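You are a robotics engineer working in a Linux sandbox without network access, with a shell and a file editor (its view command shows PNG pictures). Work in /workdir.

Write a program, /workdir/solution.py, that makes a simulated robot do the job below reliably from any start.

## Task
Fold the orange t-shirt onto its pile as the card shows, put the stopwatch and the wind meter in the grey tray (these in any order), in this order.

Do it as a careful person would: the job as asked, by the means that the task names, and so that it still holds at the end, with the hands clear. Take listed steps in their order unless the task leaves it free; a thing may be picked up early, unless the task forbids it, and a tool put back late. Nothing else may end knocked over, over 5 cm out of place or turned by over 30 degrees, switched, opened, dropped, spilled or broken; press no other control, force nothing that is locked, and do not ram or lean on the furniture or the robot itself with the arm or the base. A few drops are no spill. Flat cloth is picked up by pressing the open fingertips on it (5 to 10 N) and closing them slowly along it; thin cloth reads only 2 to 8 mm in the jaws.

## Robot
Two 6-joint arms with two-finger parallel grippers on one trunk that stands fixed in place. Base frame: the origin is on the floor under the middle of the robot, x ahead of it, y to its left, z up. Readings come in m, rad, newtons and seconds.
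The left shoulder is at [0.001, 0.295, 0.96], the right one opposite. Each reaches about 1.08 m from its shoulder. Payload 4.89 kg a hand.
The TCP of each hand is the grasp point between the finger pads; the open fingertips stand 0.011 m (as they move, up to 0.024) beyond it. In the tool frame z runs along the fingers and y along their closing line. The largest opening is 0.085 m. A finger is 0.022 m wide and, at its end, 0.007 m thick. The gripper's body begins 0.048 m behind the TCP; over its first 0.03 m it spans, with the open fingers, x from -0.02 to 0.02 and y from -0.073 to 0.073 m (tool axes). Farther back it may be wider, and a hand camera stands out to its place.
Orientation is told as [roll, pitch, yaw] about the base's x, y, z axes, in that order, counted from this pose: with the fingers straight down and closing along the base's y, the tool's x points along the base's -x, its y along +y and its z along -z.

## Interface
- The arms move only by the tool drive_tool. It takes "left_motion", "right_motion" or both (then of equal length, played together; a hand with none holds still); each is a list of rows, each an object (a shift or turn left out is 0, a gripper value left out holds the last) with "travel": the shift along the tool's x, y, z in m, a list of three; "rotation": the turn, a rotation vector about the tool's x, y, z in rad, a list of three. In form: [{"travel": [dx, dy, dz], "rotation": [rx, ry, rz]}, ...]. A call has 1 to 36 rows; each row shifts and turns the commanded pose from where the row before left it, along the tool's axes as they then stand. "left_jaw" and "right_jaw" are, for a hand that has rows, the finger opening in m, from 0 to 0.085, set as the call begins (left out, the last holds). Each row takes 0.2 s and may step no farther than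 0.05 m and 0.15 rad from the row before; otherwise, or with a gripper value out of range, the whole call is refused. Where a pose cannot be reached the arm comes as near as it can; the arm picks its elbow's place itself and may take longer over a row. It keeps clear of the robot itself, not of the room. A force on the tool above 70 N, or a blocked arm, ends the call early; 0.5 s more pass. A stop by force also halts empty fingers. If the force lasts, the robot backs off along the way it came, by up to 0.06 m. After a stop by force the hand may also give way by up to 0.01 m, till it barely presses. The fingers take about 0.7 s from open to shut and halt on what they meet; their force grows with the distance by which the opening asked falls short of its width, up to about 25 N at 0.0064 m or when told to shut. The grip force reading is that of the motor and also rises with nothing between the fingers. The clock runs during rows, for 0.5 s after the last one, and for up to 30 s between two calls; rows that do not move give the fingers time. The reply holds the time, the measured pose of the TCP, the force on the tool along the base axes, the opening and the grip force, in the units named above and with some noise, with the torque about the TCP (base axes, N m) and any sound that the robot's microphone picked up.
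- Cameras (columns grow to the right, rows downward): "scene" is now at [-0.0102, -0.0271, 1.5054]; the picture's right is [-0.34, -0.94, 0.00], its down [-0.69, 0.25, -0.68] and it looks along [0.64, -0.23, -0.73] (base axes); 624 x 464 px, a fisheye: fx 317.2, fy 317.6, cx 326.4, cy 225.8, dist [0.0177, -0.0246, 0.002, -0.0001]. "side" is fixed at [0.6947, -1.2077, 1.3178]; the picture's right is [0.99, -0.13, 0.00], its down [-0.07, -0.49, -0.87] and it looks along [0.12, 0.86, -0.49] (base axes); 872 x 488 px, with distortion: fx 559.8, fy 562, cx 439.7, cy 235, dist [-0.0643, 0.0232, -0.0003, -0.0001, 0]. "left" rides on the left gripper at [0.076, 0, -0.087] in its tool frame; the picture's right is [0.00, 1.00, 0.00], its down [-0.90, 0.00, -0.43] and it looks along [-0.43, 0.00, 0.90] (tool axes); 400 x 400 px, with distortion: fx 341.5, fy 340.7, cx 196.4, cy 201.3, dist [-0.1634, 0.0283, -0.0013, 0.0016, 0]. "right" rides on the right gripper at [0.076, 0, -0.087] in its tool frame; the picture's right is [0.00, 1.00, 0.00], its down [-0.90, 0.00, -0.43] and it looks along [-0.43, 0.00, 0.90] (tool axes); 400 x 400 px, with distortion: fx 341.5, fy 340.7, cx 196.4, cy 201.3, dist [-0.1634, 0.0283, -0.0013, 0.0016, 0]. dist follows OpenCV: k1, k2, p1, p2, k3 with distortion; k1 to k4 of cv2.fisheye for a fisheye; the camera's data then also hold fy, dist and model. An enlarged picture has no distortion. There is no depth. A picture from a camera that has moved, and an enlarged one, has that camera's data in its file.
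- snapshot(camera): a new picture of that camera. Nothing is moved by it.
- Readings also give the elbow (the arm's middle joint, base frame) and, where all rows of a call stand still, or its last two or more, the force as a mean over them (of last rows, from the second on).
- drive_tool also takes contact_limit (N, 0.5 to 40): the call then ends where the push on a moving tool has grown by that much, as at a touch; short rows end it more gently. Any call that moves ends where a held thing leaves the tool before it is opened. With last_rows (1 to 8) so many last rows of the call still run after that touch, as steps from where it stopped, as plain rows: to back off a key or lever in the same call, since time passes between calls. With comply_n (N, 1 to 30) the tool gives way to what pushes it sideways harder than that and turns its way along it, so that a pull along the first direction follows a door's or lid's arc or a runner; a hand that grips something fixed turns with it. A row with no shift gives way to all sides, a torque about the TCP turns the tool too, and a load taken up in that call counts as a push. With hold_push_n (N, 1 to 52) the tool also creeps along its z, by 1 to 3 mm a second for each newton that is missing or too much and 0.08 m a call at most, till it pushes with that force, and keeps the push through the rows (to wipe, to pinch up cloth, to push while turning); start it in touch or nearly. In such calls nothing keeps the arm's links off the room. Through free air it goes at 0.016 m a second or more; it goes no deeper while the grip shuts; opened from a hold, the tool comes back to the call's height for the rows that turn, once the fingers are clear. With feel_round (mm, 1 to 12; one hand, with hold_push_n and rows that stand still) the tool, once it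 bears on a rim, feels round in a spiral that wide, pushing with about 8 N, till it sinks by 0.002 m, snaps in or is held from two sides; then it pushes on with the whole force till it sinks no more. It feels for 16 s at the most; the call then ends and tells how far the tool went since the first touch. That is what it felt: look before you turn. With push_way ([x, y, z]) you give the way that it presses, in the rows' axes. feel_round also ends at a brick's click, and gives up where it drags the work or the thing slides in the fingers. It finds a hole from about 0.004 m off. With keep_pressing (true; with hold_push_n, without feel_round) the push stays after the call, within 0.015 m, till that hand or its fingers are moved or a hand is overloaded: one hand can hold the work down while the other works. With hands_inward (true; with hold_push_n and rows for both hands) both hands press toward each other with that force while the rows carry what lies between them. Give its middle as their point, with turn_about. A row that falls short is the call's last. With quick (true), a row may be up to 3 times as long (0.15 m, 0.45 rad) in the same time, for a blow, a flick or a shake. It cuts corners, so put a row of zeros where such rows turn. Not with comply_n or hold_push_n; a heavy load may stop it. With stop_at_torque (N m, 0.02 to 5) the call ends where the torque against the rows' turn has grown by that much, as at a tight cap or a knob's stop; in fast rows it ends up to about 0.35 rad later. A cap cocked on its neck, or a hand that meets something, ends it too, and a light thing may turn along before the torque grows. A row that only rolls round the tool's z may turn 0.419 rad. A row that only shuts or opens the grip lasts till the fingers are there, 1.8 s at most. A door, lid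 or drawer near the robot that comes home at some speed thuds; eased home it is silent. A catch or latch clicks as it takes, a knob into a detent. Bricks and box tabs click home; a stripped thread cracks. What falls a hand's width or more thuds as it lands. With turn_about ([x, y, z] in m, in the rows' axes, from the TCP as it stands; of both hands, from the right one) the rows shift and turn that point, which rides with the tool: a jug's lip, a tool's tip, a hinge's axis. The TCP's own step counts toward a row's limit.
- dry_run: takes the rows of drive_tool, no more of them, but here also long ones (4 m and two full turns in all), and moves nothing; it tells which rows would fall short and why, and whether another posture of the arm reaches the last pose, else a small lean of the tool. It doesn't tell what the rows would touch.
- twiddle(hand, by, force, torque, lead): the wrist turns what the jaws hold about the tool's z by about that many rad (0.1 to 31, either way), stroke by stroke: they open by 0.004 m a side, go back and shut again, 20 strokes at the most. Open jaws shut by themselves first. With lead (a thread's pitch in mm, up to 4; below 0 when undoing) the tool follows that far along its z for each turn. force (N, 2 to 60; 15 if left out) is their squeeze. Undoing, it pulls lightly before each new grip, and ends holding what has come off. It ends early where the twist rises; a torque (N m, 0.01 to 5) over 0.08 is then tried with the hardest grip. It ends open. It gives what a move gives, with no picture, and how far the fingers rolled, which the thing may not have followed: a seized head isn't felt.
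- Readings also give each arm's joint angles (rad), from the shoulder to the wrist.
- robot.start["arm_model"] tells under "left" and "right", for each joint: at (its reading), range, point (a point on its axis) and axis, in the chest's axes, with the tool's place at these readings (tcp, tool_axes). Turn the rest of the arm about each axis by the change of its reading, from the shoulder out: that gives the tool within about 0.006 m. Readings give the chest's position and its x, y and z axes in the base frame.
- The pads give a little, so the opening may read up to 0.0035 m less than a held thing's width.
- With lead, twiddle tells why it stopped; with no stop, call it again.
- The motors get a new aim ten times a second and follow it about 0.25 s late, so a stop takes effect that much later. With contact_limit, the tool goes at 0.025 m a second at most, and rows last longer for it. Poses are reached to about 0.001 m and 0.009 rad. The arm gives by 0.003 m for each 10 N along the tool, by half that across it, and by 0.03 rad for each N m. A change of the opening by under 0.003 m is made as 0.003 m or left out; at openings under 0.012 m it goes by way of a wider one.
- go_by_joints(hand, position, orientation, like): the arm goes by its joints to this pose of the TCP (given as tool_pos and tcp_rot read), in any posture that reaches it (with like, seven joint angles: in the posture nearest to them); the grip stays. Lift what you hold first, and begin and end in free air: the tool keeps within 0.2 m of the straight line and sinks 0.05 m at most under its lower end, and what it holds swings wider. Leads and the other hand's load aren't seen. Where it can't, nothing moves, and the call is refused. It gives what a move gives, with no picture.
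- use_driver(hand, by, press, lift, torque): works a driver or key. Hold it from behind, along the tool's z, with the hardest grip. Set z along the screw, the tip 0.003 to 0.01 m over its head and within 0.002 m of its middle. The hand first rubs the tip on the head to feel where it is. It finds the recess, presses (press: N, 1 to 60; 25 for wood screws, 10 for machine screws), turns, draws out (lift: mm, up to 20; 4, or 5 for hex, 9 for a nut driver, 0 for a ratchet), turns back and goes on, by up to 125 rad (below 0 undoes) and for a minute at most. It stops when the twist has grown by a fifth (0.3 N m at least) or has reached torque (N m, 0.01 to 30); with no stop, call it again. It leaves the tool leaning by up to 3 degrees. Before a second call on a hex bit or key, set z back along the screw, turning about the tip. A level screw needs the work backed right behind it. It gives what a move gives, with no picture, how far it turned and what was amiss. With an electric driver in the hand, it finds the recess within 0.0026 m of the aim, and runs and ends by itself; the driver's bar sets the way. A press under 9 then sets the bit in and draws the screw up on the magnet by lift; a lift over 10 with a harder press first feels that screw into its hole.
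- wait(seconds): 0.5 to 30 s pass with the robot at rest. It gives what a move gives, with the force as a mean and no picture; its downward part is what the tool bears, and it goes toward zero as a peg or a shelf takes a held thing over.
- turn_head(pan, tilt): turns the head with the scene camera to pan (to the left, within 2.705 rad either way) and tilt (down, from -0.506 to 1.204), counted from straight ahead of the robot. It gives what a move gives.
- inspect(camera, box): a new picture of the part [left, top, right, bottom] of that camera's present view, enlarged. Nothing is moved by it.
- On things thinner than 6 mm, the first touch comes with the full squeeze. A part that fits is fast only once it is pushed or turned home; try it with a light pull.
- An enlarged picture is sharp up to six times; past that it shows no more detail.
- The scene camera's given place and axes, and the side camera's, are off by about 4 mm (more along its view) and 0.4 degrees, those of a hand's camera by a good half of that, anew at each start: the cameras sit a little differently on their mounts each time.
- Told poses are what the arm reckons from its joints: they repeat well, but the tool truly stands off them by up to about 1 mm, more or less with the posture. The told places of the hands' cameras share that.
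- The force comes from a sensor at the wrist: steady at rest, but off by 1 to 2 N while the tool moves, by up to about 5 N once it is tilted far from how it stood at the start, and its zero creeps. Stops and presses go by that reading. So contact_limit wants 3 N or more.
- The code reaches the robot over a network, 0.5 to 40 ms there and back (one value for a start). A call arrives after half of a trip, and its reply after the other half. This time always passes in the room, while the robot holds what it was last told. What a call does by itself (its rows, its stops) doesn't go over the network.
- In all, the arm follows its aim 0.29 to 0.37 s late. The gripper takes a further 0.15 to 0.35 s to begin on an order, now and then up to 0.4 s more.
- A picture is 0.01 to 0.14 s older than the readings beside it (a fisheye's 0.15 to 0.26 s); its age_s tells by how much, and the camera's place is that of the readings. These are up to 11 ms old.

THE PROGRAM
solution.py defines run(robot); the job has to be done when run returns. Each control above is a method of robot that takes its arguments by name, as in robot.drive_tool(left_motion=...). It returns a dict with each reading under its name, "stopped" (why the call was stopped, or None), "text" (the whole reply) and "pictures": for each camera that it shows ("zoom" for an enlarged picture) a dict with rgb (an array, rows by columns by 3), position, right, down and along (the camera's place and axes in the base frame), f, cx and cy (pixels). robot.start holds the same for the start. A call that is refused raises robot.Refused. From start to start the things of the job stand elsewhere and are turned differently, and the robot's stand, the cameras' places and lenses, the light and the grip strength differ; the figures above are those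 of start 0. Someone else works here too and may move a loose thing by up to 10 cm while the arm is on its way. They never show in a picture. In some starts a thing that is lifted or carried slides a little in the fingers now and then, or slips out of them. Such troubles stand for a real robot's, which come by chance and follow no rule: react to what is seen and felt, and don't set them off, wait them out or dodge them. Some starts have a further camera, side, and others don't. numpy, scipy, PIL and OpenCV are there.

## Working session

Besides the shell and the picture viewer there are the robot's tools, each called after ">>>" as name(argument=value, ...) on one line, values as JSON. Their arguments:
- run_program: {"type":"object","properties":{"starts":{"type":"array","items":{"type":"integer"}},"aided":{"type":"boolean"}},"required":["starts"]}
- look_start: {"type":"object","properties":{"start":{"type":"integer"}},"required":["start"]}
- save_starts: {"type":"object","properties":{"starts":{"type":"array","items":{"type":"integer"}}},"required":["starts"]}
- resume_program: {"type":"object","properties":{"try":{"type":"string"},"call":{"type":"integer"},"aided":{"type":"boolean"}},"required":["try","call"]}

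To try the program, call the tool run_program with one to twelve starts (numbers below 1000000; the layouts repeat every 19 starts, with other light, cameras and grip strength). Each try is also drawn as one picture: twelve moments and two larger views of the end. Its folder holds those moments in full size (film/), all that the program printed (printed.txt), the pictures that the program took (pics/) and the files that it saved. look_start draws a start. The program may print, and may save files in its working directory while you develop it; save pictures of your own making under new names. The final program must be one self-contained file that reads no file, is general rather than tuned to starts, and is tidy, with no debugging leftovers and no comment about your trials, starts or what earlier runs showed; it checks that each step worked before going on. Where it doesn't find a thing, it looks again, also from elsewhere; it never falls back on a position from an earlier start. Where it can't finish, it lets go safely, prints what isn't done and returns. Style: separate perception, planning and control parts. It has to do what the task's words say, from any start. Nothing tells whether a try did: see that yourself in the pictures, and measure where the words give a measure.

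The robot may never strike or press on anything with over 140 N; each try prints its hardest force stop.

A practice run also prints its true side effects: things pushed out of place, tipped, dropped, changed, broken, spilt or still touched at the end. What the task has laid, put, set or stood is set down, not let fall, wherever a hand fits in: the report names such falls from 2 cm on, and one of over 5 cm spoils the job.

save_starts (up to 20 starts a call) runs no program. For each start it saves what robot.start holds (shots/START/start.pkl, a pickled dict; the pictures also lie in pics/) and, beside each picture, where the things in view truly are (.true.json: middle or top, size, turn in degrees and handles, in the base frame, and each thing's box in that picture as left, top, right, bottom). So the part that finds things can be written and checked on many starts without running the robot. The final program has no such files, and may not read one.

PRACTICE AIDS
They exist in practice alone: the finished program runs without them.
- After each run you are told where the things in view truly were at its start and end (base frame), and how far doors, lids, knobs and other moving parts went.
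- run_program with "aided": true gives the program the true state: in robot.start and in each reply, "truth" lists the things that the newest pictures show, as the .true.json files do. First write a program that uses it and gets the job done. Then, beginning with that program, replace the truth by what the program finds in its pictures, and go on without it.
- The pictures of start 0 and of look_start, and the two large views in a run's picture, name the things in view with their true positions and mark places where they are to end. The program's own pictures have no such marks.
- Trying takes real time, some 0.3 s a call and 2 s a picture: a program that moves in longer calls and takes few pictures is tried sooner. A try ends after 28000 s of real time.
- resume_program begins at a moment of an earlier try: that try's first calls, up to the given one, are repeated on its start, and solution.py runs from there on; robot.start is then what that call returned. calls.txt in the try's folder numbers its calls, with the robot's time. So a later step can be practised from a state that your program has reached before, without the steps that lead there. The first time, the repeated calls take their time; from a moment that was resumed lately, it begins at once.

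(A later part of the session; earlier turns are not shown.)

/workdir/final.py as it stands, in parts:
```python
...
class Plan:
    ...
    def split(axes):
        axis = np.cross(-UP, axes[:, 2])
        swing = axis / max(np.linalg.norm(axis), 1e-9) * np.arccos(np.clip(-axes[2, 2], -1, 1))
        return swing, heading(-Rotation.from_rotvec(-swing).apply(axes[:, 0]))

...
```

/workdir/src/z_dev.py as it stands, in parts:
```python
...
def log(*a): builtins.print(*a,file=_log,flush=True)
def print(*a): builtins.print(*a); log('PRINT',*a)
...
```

>>> run_program(starts=[7,26,0,5,6,9,10,12], aided=true)

```text
start 7: the program ran to its end; ended at 251 s after 108 calls; force stops 0; side effects: none; picture: runs/024_start7/film.png
truly, at the start (base frame, m): orange t-shirt middle [0.869, -0.28, 0.742], its own corners (two of the hem, then the upper outer ends) [[0.609, -0.097, 0.742], [0.61, -0.462, 0.743], [0.996, -0.554, 0.743], [0.996, -0.005, 0.743]], the middle of its top edge [1.093, -0.28, 0.742], 100% lying open; stopwatch middle [0.778, -0.527, 0.749], turned -76.0 degrees; grey tray top [0.729, 0.032, 0.744], turned -112.0 degrees; wind meter middle [0.825, -0.639, 0.749], turned -145.0 degrees; open day tray middle [0.729, 0.032, 0.752], turned -112.0 degrees
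truly, at the end (base frame, m): orange t-shirt middle [0.869, -0.28, 0.742], its own corners (two of the hem, then the upper outer ends) [[0.609, -0.097, 0.742], [0.61, -0.462, 0.743], [0.996, -0.554, 0.743], [0.996, -0.005, 0.743]], the middle of its top edge [1.093, -0.28, 0.742], 100% lying open; stopwatch middle [0.778, -0.527, 0.749], turned -76.0 degrees; grey tray top [0.731, 0.513, 0.744], turned -112.0 degrees; wind meter middle [0.825, -0.639, 0.749], turned -145.0 degrees; folded orange t-shirt middle [0.948, 0.129, 0.771], turned -86.0 degrees; folded orange t-shirt middle [0.983, 0.137, 0.75], turned -89.0 degrees; bearing block middle [0.925, 0.335, 0.746], turned -90.0 degrees; swash plate middle [0.995, 0.305, 0.749], turned -90.0 degrees; blue tool box lid middle [1.273, 0.155, 1.01], turned to -0.0 degrees (shut 0.0, open 100.0); shaft collar middle [0.99, 0.385, 0.747], turned -90.0 degrees; rotor head middle [1.08, 0.37, 0.755], turned -90.0 degrees; spare receiver pack middle [0.19, -0.72, 0.74], turned 5.0 degrees; blue tool box middle [1.281, 0.152, 0.855], turned 65.0 degrees
truly, parts that move: blue tool box lid turns from 0 (shut) to 100 (open) degrees: -0 at the start, -0 to -0 on the way, -0 at the end

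start 26: the program ran to its end; ended at 246 s after 108 calls; force stops 0; side effects: none; picture: runs/024_start26/film.png
truly, at the start (base frame, m): orange t-shirt middle [0.869, -0.28, 0.742], its own corners (two of the hem, then the upper outer ends) [[0.609, -0.097, 0.742], [0.61, -0.462, 0.743], [0.996, -0.554, 0.743], [0.996, -0.005, 0.743]], the middle of its top edge [1.093, -0.28, 0.742], 100% lying open; stopwatch middle [0.778, -0.527, 0.749], turned -76.0 degrees; grey tray top [0.729, 0.032, 0.744], turned -112.0 degrees; wind meter middle [0.825, -0.639, 0.749], turned -145.0 degrees; open day tray middle [0.729, 0.032, 0.752], turned -112.0 degrees
truly, at the end (base frame, m): orange t-shirt middle [0.869, -0.28, 0.742], its own corners (two of the hem, then the upper outer ends) [[0.609, -0.097, 0.742], [0.61, -0.462, 0.743], [0.996, -0.554, 0.743], [0.996, -0.005, 0.743]], the middle of its top edge [1.093, -0.28, 0.742], 100% lying open; stopwatch middle [0.778, -0.527, 0.749], turned -76.0 degrees; grey tray top [0.734, 0.51, 0.744], turned -111.0 degrees; wind meter middle [0.825, -0.639, 0.749], turned -145.0 degrees; folded orange t-shirt middle [0.967, 0.137, 0.771], turned -88.0 degrees; folded orange t-shirt middle [0.972, 0.142, 0.75], turned -91.0 degrees; bearing block middle [0.925, 0.335, 0.746], turned -90.0 degrees; swash plate middle [0.995, 0.305, 0.749], turned -90.0 degrees; blue tool box lid middle [1.273, 0.155, 1.01], turned to -0.0 degrees (shut 0.0, open 100.0); shaft collar middle [0.99, 0.385, 0.747], turned -90.0 degrees; rotor head middle [1.08, 0.37, 0.755], turned -90.0 degrees; spare receiver pack middle [0.19, -0.72, 0.74], turned 5.0 degrees; blue tool box middle [1.281, 0.152, 0.855], turned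 65.0 degrees
truly, parts that move: blue tool box lid turns from 0 (shut) to 100 (open) degrees: -0 at the start, -0 to -0 on the way, -0 at the end

start 0: the program ran to its end; ended at 262 s after 106 calls; force stops 0; side effects: none; picture: runs/024_start0/film.png
truly, at the start (base frame, m): orange t-shirt middle [0.869, -0.23, 0.742], its own corners (two of the hem, then the upper outer ends) [[0.609, -0.047, 0.742], [0.609, -0.412, 0.743], [0.996, -0.504, 0.743], [0.996, 0.045, 0.743]], the middle of its top edge [1.093, -0.23, 0.742], 100% lying open; stopwatch middle [0.806, -0.457, 0.749], turned -58.0 degrees; grey tray top [0.738, 0.119, 0.744], turned -106.0 degrees; wind meter middle [0.794, -0.681, 0.749], turned 108.0 degrees; open day tray middle [0.738, 0.119, 0.752], turned -106.0 degrees; folded orange t-shirt middle [0.97, 0.178, 0.771], turned -89.0 degrees
truly, at the end (base frame, m): orange t-shirt middle [0.869, -0.23, 0.742], its own corners (two of the hem, then the upper outer ends) [[0.609, -0.047, 0.742], [0.609, -0.412, 0.743], [0.996, -0.504, 0.743], [0.996, 0.045, 0.743]], the middle of its top edge [1.093, -0.23, 0.742], 100% lying open; stopwatch middle [0.806, -0.457, 0.749], turned -58.0 degrees; grey tray top [0.741, 0.562, 0.744], turned -106.0 degrees; wind meter middle [0.794, -0.681, 0.749], turned 108.0 degrees; folded orange t-shirt middle [0.96, 0.18, 0.771], turned -89.0 degrees; folded orange t-shirt middle [0.969, 0.185, 0.75], turned -91.0 degrees; bearing block middle [0.925, 0.385, 0.746], turned -90.0 degrees; swash plate middle [0.995, 0.355, 0.749], turned -90.0 degrees; blue tool box lid middle [1.273, 0.205, 1.01], turned to -0.0 degrees (shut 0.0, open 100.0); shaft collar middle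 [0.99, 0.435, 0.747], turned -90.0 degrees; rotor head middle [1.08, 0.42, 0.755], turned -90.0 degrees; spare receiver pack middle [0.19, -0.67, 0.74], turned 5.0 degrees; blue tool box middle [1.281, 0.202, 0.855], turned 65.0 degrees
truly, parts that move: blue tool box lid turns from 0 (shut) to 100 (open) degrees: -0 at the start, -0 to -0 on the way, -0 at the end

start 5: the program ran to its end; ended at 255 s after 106 calls; force stops 0; side effects: none; picture: runs/024_start5/film.png
truly, at the start (base frame, m): orange t-shirt middle [0.869, -0.23, 0.742], its own corners (two of the hem, then the upper outer ends) [[0.609, -0.047, 0.742], [0.609, -0.412, 0.743], [0.996, -0.504, 0.743], [0.996, 0.045, 0.743]], the middle of its top edge [1.093, -0.23, 0.742], 100% lying open; stopwatch middle [0.789, -0.478, 0.749], turned 99.0 degrees; grey tray top [0.712, 0.105, 0.744], turned -83.0 degrees; wind meter middle [0.916, -0.598, 0.749], turned 175.0 degrees; open day tray middle [0.712, 0.105, 0.752], turned -83.0 degrees
truly, at the end (base frame, m): orange t-shirt middle [0.869, -0.23, 0.742], its own corners (two of the hem, then the upper outer ends) [[0.609, -0.047, 0.742], [0.609, -0.412, 0.743], [0.996, -0.504, 0.743], [0.996, 0.045, 0.743]], the middle of its top edge [1.093, -0.23, 0.742], 100% lying open; stopwatch middle [0.789, -0.478, 0.749], turned 99.0 degrees; grey tray top [0.712, 0.56, 0.744], turned -83.0 degrees; wind meter middle [0.916, -0.598, 0.749], turned 175.0 degrees; folded orange t-shirt middle [0.959, 0.183, 0.771], turned -87.0 degrees; folded orange t-shirt middle [0.969, 0.189, 0.75], turned -90.0 degrees; bearing block middle [0.925, 0.385, 0.746], turned -90.0 degrees; swash plate middle [0.995, 0.355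, 0.749], turned -90.0 degrees; blue tool box lid middle [1.273, 0.205, 1.01], turned to -0.0 degrees (shut 0.0, open 100.0); shaft collar middle [0.99, 0.435, 0.747], turned -90.0 degrees; rotor head middle [1.08, 0.42, 0.755], turned -90.0 degrees; spare receiver pack middle [0.19, -0.67, 0.74], turned 5.0 degrees
truly, parts that move: blue tool box lid turns from 0 (shut) to 100 (open) degrees: -0 at the start, -0 to -0 on the way, -0 at the end

start 6: the program ran to its end; ended at 214 s after 82 calls; force stops 0; side effects: club pile was pushed out of place; picture: runs/024_start6/film.png
truly, at the start (base frame, m): orange t-shirt middle [0.869, -0.33, 0.742], its own corners (two of the hem, then the upper outer ends) [[0.609, -0.147, 0.742], [0.61, -0.512, 0.743], [0.996, -0.604, 0.743], [0.996, -0.055, 0.743]], the middle of its top edge [1.093, -0.33, 0.742], 100% lying open; stopwatch middle [0.822, -0.599, 0.749], turned -54.0 degrees; grey tray top [0.715, -0.002, 0.744], turned -88.0 degrees; wind meter middle [0.693, -0.597, 0.749], turned 92.0 degrees; open day tray middle [0.715, -0.002, 0.752], turned -88.0 degrees; folded orange t-shirt middle [0.97, 0.078, 0.771], turned -89.0 degrees; folded orange t-shirt middle [0.978, 0.082, 0.75], turned -91.0 degrees
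truly, at the end (base frame, m): orange t-shirt middle [0.891, -0.353, 0.744], its own corners (two of the hem, then the upper outer ends) [[0.697, -0.137, 0.742], [0.612, -0.492, 0.742], [0.986, -0.629, 0.742], [1.029, -0.12, 0.755]], the middle of its top edge [1.11, -0.367, 0.742], 92% lying open; stopwatch middle [0.822, -0.599, 0.749], turned -54.0 degrees; grey tray top [0.718, 0.002, 0.744], turned -88.0 degrees; wind meter middle [0.693, -0.597, 0.749], turned 92.0 degrees; spare receiver pack middle [0.19, -0.77, 0.74], turned 5.0 degrees; spare servo pack middle [0.06, -0.77, 0.74], turned -6.0 degrees
truly, parts that move: blue tool box lid turns from 0 (shut) to 100 (open) degrees: -0 at the start, -0 to -0 on the way, -0 at the end
Stopped because the pile is not to be found
Not done: folding the t-shirt onto its pile; putting the wind meter in the tray; putting the stopwatch in the tray

start 9: the program ran to its end; ended at 147 s after 29 calls; force stops 0; side effects: none; picture: runs/024_start9/film.png
truly, at the start (base frame, m): orange t-shirt middle [0.869, -0.23, 0.742], its own corners (two of the hem, then the upper outer ends) [[0.609, -0.048, 0.742], [0.609, -0.412, 0.743], [0.996, -0.504, 0.743], [0.996, 0.044, 0.743]], the middle of its top edge [1.093, -0.23, 0.742], 100% lying open; stopwatch middle [0.87, -0.603, 0.749], turned -178.0 degrees; grey tray top [0.737, 0.119, 0.744], turned -91.0 degrees; wind meter middle [0.698, -0.548, 0.749], turned -177.0 degrees; open day tray middle [0.737, 0.119, 0.752], turned -91.0 degrees; folded orange t-shirt middle [0.97, 0.177, 0.771], turned -89.0 degrees; folded orange t-shirt middle [0.978, 0.182, 0.75], turned -91.0 degrees
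truly, at the end (base frame, m): orange t-shirt middle [0.869, -0.23, 0.742], its own corners (two of the hem, then the upper outer ends) [[0.609, -0.048, 0.742], [0.609, -0.412, 0.743], [0.996, -0.504, 0.743], [0.996, 0.044, 0.743]], the middle of its top edge [1.093, -0.23, 0.742], 100% lying open; stopwatch middle [0.87, -0.603, 0.749], turned -178.0 degrees; grey tray top [0.737, 0.119, 0.744], turned -91.0 degrees; wind meter middle [0.698, -0.548, 0.749], turned -177.0 degrees; spare receiver pack middle [0.19, -0.67, 0.74], turned 5.0 degrees
truly, parts that move: blue tool box lid turns from 0 (shut) to 100 (open) degrees: -0 at the start, -0 to -0 on the way, -0 at the end; tail rotor turns from 0 (shut) to 360 (open) degrees: -0 at the start, -0 to -0 on the way, -0 at the end
Stopped because the tray is not to be found
Not done: folding the t-shirt onto its pile; putting the wind meter in the tray; putting the stopwatch in the tray

start 10: the program ran to its end; ended at 280 s after 119 calls; force stops 0; side effects: none; picture: runs/024_start10/film.png
truly, at the start (base frame, m): orange t-shirt middle [0.869, -0.28, 0.742], its own corners (two of the hem, then the upper outer ends) [[0.609, -0.097, 0.742], [0.61, -0.462, 0.743], [0.996, -0.554, 0.743], [0.996, -0.005, 0.743]], the middle of its top edge [1.093, -0.28, 0.742], 100% lying open; stopwatch middle [0.796, -0.565, 0.749], turned -108.0 degrees; grey tray top [0.733, 0.056, 0.744], turned -102.0 degrees; wind meter middle [0.689, -0.679, 0.749], turned -102.0 degrees; open day tray middle [0.733, 0.056, 0.752], turned -102.0 degrees; folded orange t-shirt middle [0.97, 0.128, 0.771], turned -89.0 degrees; folded orange t-shirt middle [0.978, 0.132, 0.75], turned -91.0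 degrees
truly, at the end (base frame, m): orange t-shirt middle [0.869, -0.28, 0.742], its own corners (two of the hem, then the upper outer ends) [[0.609, -0.097, 0.742], [0.61, -0.462, 0.743], [0.996, -0.554, 0.743], [0.996, -0.005, 0.743]], the middle of its top edge [1.093, -0.28, 0.742], 100% lying open; stopwatch middle [0.796, -0.565, 0.749], turned -108.0 degrees; grey tray top [0.731, 0.505, 0.744], turned -102.0 degrees; wind meter middle [0.689, -0.679, 0.749], turned -102.0 degrees; folded orange t-shirt middle [0.958, 0.132, 0.771], turned -88.0 degrees; folded orange t-shirt middle [0.965, 0.137, 0.75], turned -91.0 degrees; bearing block middle [0.925, 0.335, 0.746], turned -90.0 degrees; swash plate middle [0.995, 0.305, 0.749], turned -90.0 degrees; blue tool box lid middle [1.273, 0.155, 1.01], turned to -0.0 degrees (shut 0.0, open 100.0); shaft collar middle [0.99, 0.385, 0.747], turned -90.0 degrees; rotor head middle [1.08, 0.37, 0.755], turned -90.0 degrees; spare receiver pack middle [0.19, -0.72, 0.74], turned 5.0 degrees; blue tool box middle [1.281, 0.152, 0.855], turned 65.0 degrees
truly, parts that move: blue tool box lid turns from 0 (shut) to 100 (open) degrees: -0 at the start, -0 to -0 on the way, -0 at the end

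start 12: the program ran to its end; ended at 262 s after 106 calls; force stops 0; side effects: none; picture: runs/024_start12/film.png
truly, at the start (base frame, m): orange t-shirt middle [0.869, -0.23, 0.742], its own corners (two of the hem, then the upper outer ends) [[0.609, -0.047, 0.742], [0.609, -0.412, 0.743], [0.996, -0.504, 0.743], [0.996, 0.045, 0.743]], the middle of its top edge [1.093, -0.23, 0.742], 100% lying open; stopwatch middle [0.749, -0.493, 0.749], turned -73.0 degrees; grey tray top [0.703, 0.083, 0.744], turned -87.0 degrees; wind meter middle [0.784, -0.641, 0.749], turned -107.0 degrees; open day tray middle [0.703, 0.083, 0.752], turned -87.0 degrees; folded orange t-shirt middle [0.97, 0.178, 0.771], turned -89.0 degrees; folded orange t-shirt middle [0.978, 0.182, 0.75], turned -91.0 degrees
truly, at the end (base frame, m): orange t-shirt middle [0.869, -0.23, 0.742], its own corners (two of the hem, then the upper outer ends) [[0.609, -0.047, 0.742], [0.609, -0.412, 0.743], [0.996, -0.504, 0.743], [0.996, 0.045, 0.743]], the middle of its top edge [1.093, -0.23, 0.742], 100% lying open; stopwatch middle [0.749, -0.493, 0.749], turned -73.0 degrees; grey tray top [0.702, 0.558, 0.744], turned -87.0 degrees; wind meter middle [0.784, -0.641, 0.749], turned -107.0 degrees; folded orange t-shirt middle [0.96, 0.181, 0.771], turned -86.0 degrees; folded orange t-shirt middle [0.971, 0.188, 0.75], turned -89.0 degrees; bearing block middle [0.925, 0.385, 0.746], turned -90.0 degrees; swash plate middle [0.995, 0.355, 0.749], turned -90.0 degrees; blue tool box lid middle [1.273, 0.205, 1.01], turned to -0.0 degrees (shut 0.0, open 100.0); shaft collar middle [0.99, 0.435, 0.747], turned -90.0 degrees; rotor head middle [1.08, 0.42, 0.755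], turned -90.0 degrees; spare receiver pack middle [0.19, -0.67, 0.74], turned 5.0 degrees; blue tool box middle [1.281, 0.202, 0.855], turned 65.0 degrees
truly, parts that move: blue tool box lid turns from 0 (shut) to 100 (open) degrees: -0 at the start, -0 to -0 on the way, -0 at the end
```

```bash
cd /workdir; cat > /tmp/sl.py <<'EOF'
import re,ast,sys,glob
for run in sorted(glob.glob('/workdir/runs/024_*')):
    o=[];last=None;F=''
    for l in open(run+'/log.txt'):
        if l.startswith('SLIDE'): tag=l.split()[1]+('s' if '0.005' in l else ''); k=0
        if l.startswith('slide2'):
            k+=1
            if k==2: f=ast.literal_eval(re.search(r'F(\[.*?\])',l)[1]); F='%.2f'%((f[0]**2+f[1]**2)**.5/f[2])
        m=re.search(r'FOUND pile.*top (\[.*?\]) low (\[.*?\])',l)
        if m:
            t,b=map(ast.literal_eval,m.groups()); d=(1000*(t[0]-b[0]),1000*(t[1]-b[1]))
            if last and F: o.append('%s:%+.0f,%+.0f(%s)'%(tag,d[0]-last[0],d[1]-last[1],F))
            last=d
    print(run[-7:],*o)
EOF
python3 /tmp/sl.py; for s in 6 9; do echo == $s; grep -vE "^(travel|plan)" runs/024_start$s/log.txt | cut -c1-200 | tail -32; done
```

```text
_start0 15:-1,-1(0.45) 15:-0,+1(0.43) 15s:+0,+0(0.32) 15s:-2,-2(0.53) 8:+2,+2(0.48) 8:-3,-3(0.50) 25:+3,+3(0.37) 25:-2,-3(0.36) 15:+2,+2(0.39) 15:-0,-0(0.29)
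start10 15:-1,-1(0.48) 15:-1,-2(0.54) 15s:+0,+2(0.43) 15s:+1,-1(0.55) 8:+0,+0(0.56) 8:+2,+1(0.67) 8:+0,+0(0.67) 25:-3,-3(0.46) 25:+3,+2(0.46) 15:-1,-1(0.48) 15:+1,+2(0.53)
start12 15:-1,+0(0.64) 15:-1,-3(0.19) 15s:+1,+2(0.45) 15s:+1,+0(0.26) 8:-1,-1(0.54) 8:-2,-1(0.49) 25:+2,+2(0.41) 25:-1,-1(0.42) 15:+1,+1(0.53) 15:-2,-2(0.46)
start26 15:+0,-1(0.41) 15:-4,-2(0.56) 15s:+3,+3(0.50) 15s:-2,-3(0.55) 8:+2,+2(0.40) 8:+0,-3(1.10) 8:+0,+0(1.10) 25:+2,+1(0.38) 25:+2,+2(0.49) 15:+0,+0(0.38) 15:+0,+0(0.54)
_start5 15:-1,+0(0.40) 15:-3,-3(0.48) 15s:+3,+3(0.43) 15s:-0,-2(0.50) 8:-1,+0(0.45) 8:-2,-3(0.65) 25:+3,+4(0.31) 25:-3,-2(0.44) 15:+3,+2(0.38) 15:-1,-1(0.51)
_start6
_start7 15:+0,-1(0.43) 15:-3,-2(0.58) 15s:+2,+3(0.40) 15s:+1,-1(0.50) 8:-27,+1(0.47) 8:+2,-1(0.72) 8:+0,+0(0.72) 25:-1,+1(0.41) 25:-0,-2(0.49) 15:+1,+3(0.41) 15:-2,-5(0.32)
_start9
== 6
slide2<do t=112.2 r=253 |l [0.808, 0.084, 0.832] F[0.4, 0.5, 0.1] op 0.0851 g 0 
FOUND pile None  m_10
GLIMPSE pile [0.832, 0.409] cpu 0.0
FOUND pile None  m_11
GLIMPSE pile [0.834, 0.41] cpu 0.0
GLIMPSE pile [0.843, 0.417] cpu 0.0
FOUND pile None  m_12
GLIMPSE pile [0.832, 0.41] cpu 0.0
FOUND pile None  m_13
GLIMPSE pile [0.832, 0.41] cpu 0.0
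GLIMPSE pile [1.006, 1.263] cpu 0.0
FOUND pile None  m_14
GLIMPSE pile None cpu 0.0
GLIMPSE pile None cpu 0.0
GLIMPSE pile None cpu 0.0
GLIMPSE pile None cpu 0.0
GLIMPSE pile None cpu 0.0
GLIMPSE pile None cpu 0.0
PRINT Stopped because the pile is not to be found
FOUND tray [0.71, 0.798, 2] err [-2.  0.] 0 m_15
take<carry t=185.9 r=414 |l [0.716, 0.401, 0.807] F[0.1, 0.2, 1.3] op 0.0308 g 0 
feel<take t=187.7 r=418 |l [0.716, 0.401, 0.776] F[-0.1, 0.1, 1.3] op 0.0308 g 0 
set_jaws<take t=189.3 r=422 |l [0.716, 0.401, 0.776] F[0.0, 0.1, 1.4] op 0.0028 g 20 
carry<move t=194.8 r=477 |l [0.715, -0.069, 0.783] F[-0.3, 0.3, 0.2] op 0.0028 g 21 
lower<carry t=195.8 r=490 |l [0.719, -0.067, 0.784] F[0.0, -0.5, -0.5] op 0.0028 g 20 
feel<lower t=196.8 r=502 |l [0.719, -0.067, 0.784] F[-0.2, -0.1, 0.7] op 0.0028 g 21 [('stopped', "stopped in row 2 (left hand): the force on the tool changed by as much as was asked; the commanded po
feel<lower t=197.8 r=507 |l [0.719, -0.067, 0.784] F[0.7, -0.3, 0.1] op 0.0028 g 20 [('stopped', "stopped in row 3 (left hand): the force on the tool changed by as much as was asked; the commanded pos
set_jaws<release t=199.2 r=510 |l [0.719, -0.067, 0.784] F[0.3, -0.1, 0.2] op 0.0299 g 0 
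release<carry t=200.4 r=512 |l [0.719, -0.067, 0.844] F[0.1, 0.4, 0.2] op 0.0299 g 0 
FOUND tray [0.712, 0.33, 2] err [-2. -2.] 0 m_16
PRINT Not done: folding the t-shirt onto its pile; putting the wind meter in the tray; putting the stopwatch in the tray
END
== 9
look_over<do t=1.7 r=3 |l [0.646, 0.039, 1.14] F[0.0, -0.1, -0.1] op 0.0850 g 0 |r [0.601, -0.49, 1.14] F[0.3, 0.3, -0.8] op 0.0850 g 0 
GLIMPSE t-shirt [0.834, -0.223] cpu 0.0
FOUND t-shirt [0.854, 0.0, 0]  m_01
GLIMPSE stopwatch [0.851, -0.365] cpu 0.0
FOUND stopwatch [0.865, -0.374, -97] err [ 0. -0.] -9 m_02
GLIMPSE wind meter [0.693, -0.313] cpu 0.0
FOUND wind meter [0.694, -0.319, 93] err [ 2. -1.] 0 m_03
GLIMPSE pile [0.987, 0.411] cpu 0.0
FOUND pile [0.958, 0.407, 0] err [-6.  0.] -1 top [0.965, 0.407, 1] low [0.973, 0.412, -1] m_04
GLIMPSE tray [0.735, 0.345] cpu 8.2
FOUND tray None  m_05
GLIMPSE tray None cpu 4.0
GLIMPSE tray None cpu 7.9
GLIMPSE tray None cpu 7.7
GLIMPSE tray [1.1, 0.905] cpu 7.9
FOUND tray None  m_06
GLIMPSE tray None cpu 3.8
GLIMPSE tray [0.955, 0.79] cpu 7.8
FOUND tray None  m_07
GLIMPSE tray None cpu 3.6
GLIMPSE tray None cpu 7.6
GLIMPSE tray None cpu 7.2
PRINT Stopped because the tray is not to be found
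PRINT Not done: folding the t-shirt onto its pile; putting the wind meter in the tray; putting the stopwatch in the tray
END
```

```bash
cd /workdir; ls; wc -l src/*.py; cat mk.sh; cat reg.py; ls runs | tail -30
```

```text
__pycache__
dump.py
ed.py
exp
final.py
kin.py
lay.py
lib.py
lib2.py
lib3.py
mk.sh
mock.py
mock2.py
mock3.py
mock4.py
old
per.py
pics
rect.py
reg
reg.py
rep.sh
runs
search.py
sheet.py
shots
solution.py
src
start0
t.py
t2.py
tp.py
  230 src/a_geom.py
  262 src/b_see.py
  545 src/c_plan.py
  280 src/d_ctrl.py
  270 src/e_job.py
    1 src/keys.py
   84 src/z_dev.py
 1672 total
cd /workdir; cat src/a_geom.py src/b_see.py src/c_plan.py src/d_ctrl.py src/e_job.py > final.py
if [ "$1" = final ]; then cp final.py solution.py; else cat final.py src/z_dev.py $1 > solution.py; fi
"""cases(run) -> list of dict(name, pic, found(base), truth) ; needs the log of the run"""
import pickle,re,glob,sys,time,ast,os
exec(open('src/a_geom.py').read()+open('src/b_see.py').read())
def cases(run):
    pics=pickle.load(open(run+'/pics.pkl','rb')); calls=[l.split()[3] for l in open(run+'/calls.txt')]
    L=open(run+'/log.txt').read().splitlines()
    # picture index after each drive
    after=[]; k=-1
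    for c in calls:
        if c=='drive_tool': after.append(k)
        elif c=='snapshot': k+=1; after[-1]=k
    d=-1; out=[]; table=0.75
    for l in L:
        if re.match(r'[a-z_]+<',l): d+=1
        elif l.startswith('TABLE'): table=float(l.split()[1])
        elif l.startswith(('FOUND','FOLD','GONE','INHAND')):
            out.append(dict(line=l,pic=pics[after[d]],table=table,run=run))
    return pics,out
def centre_of(p,z):
    """where the view's aim meets height z"""
    # view_pose: sight = tool axes @ (-0.28,0,0.96); camera along = (-0.43,0,0.90)
    a=np.array(p['along']); dn=np.array(p['down']); ang=np.arctan2(0.43,0.9)-np.arctan2(0.28,0.96)
    s=a*np.cos(ang)-dn*np.sin(ang); e=np.array(p['position']); return e+s*(z-e[2])/s[2]
LOOKS={SHIRT:(0.4,0.002),PILE:(0.22,0.0015),TRAY:(0.15,0.001),STOPWATCH:(0.15,0.001),WIND_METER:(0.15,0.001)}
def view(c,name,raised=0):
    return TopView(centre_of(c['pic'],c['table']+SIZES[name][2]+raised),*LOOKS[name],[c['pic']])
def img(v): return (v.rgb*220).clip(0,255).astype('u1')[...,::-1].copy()
018_start48
019_start27
020_start27
021_start19
021_start25
021_start30
021_start32
021_start48
021_start54
022_start0
023_start0
023_start1
023_start11
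023_start13
023_start17
023_start2
023_start3
023_start4
023_start5
023_start6
023_start7
023_start8
024_start0
024_start10
024_start12
024_start26
024_start5
024_start6
024_start7
024_start9
```

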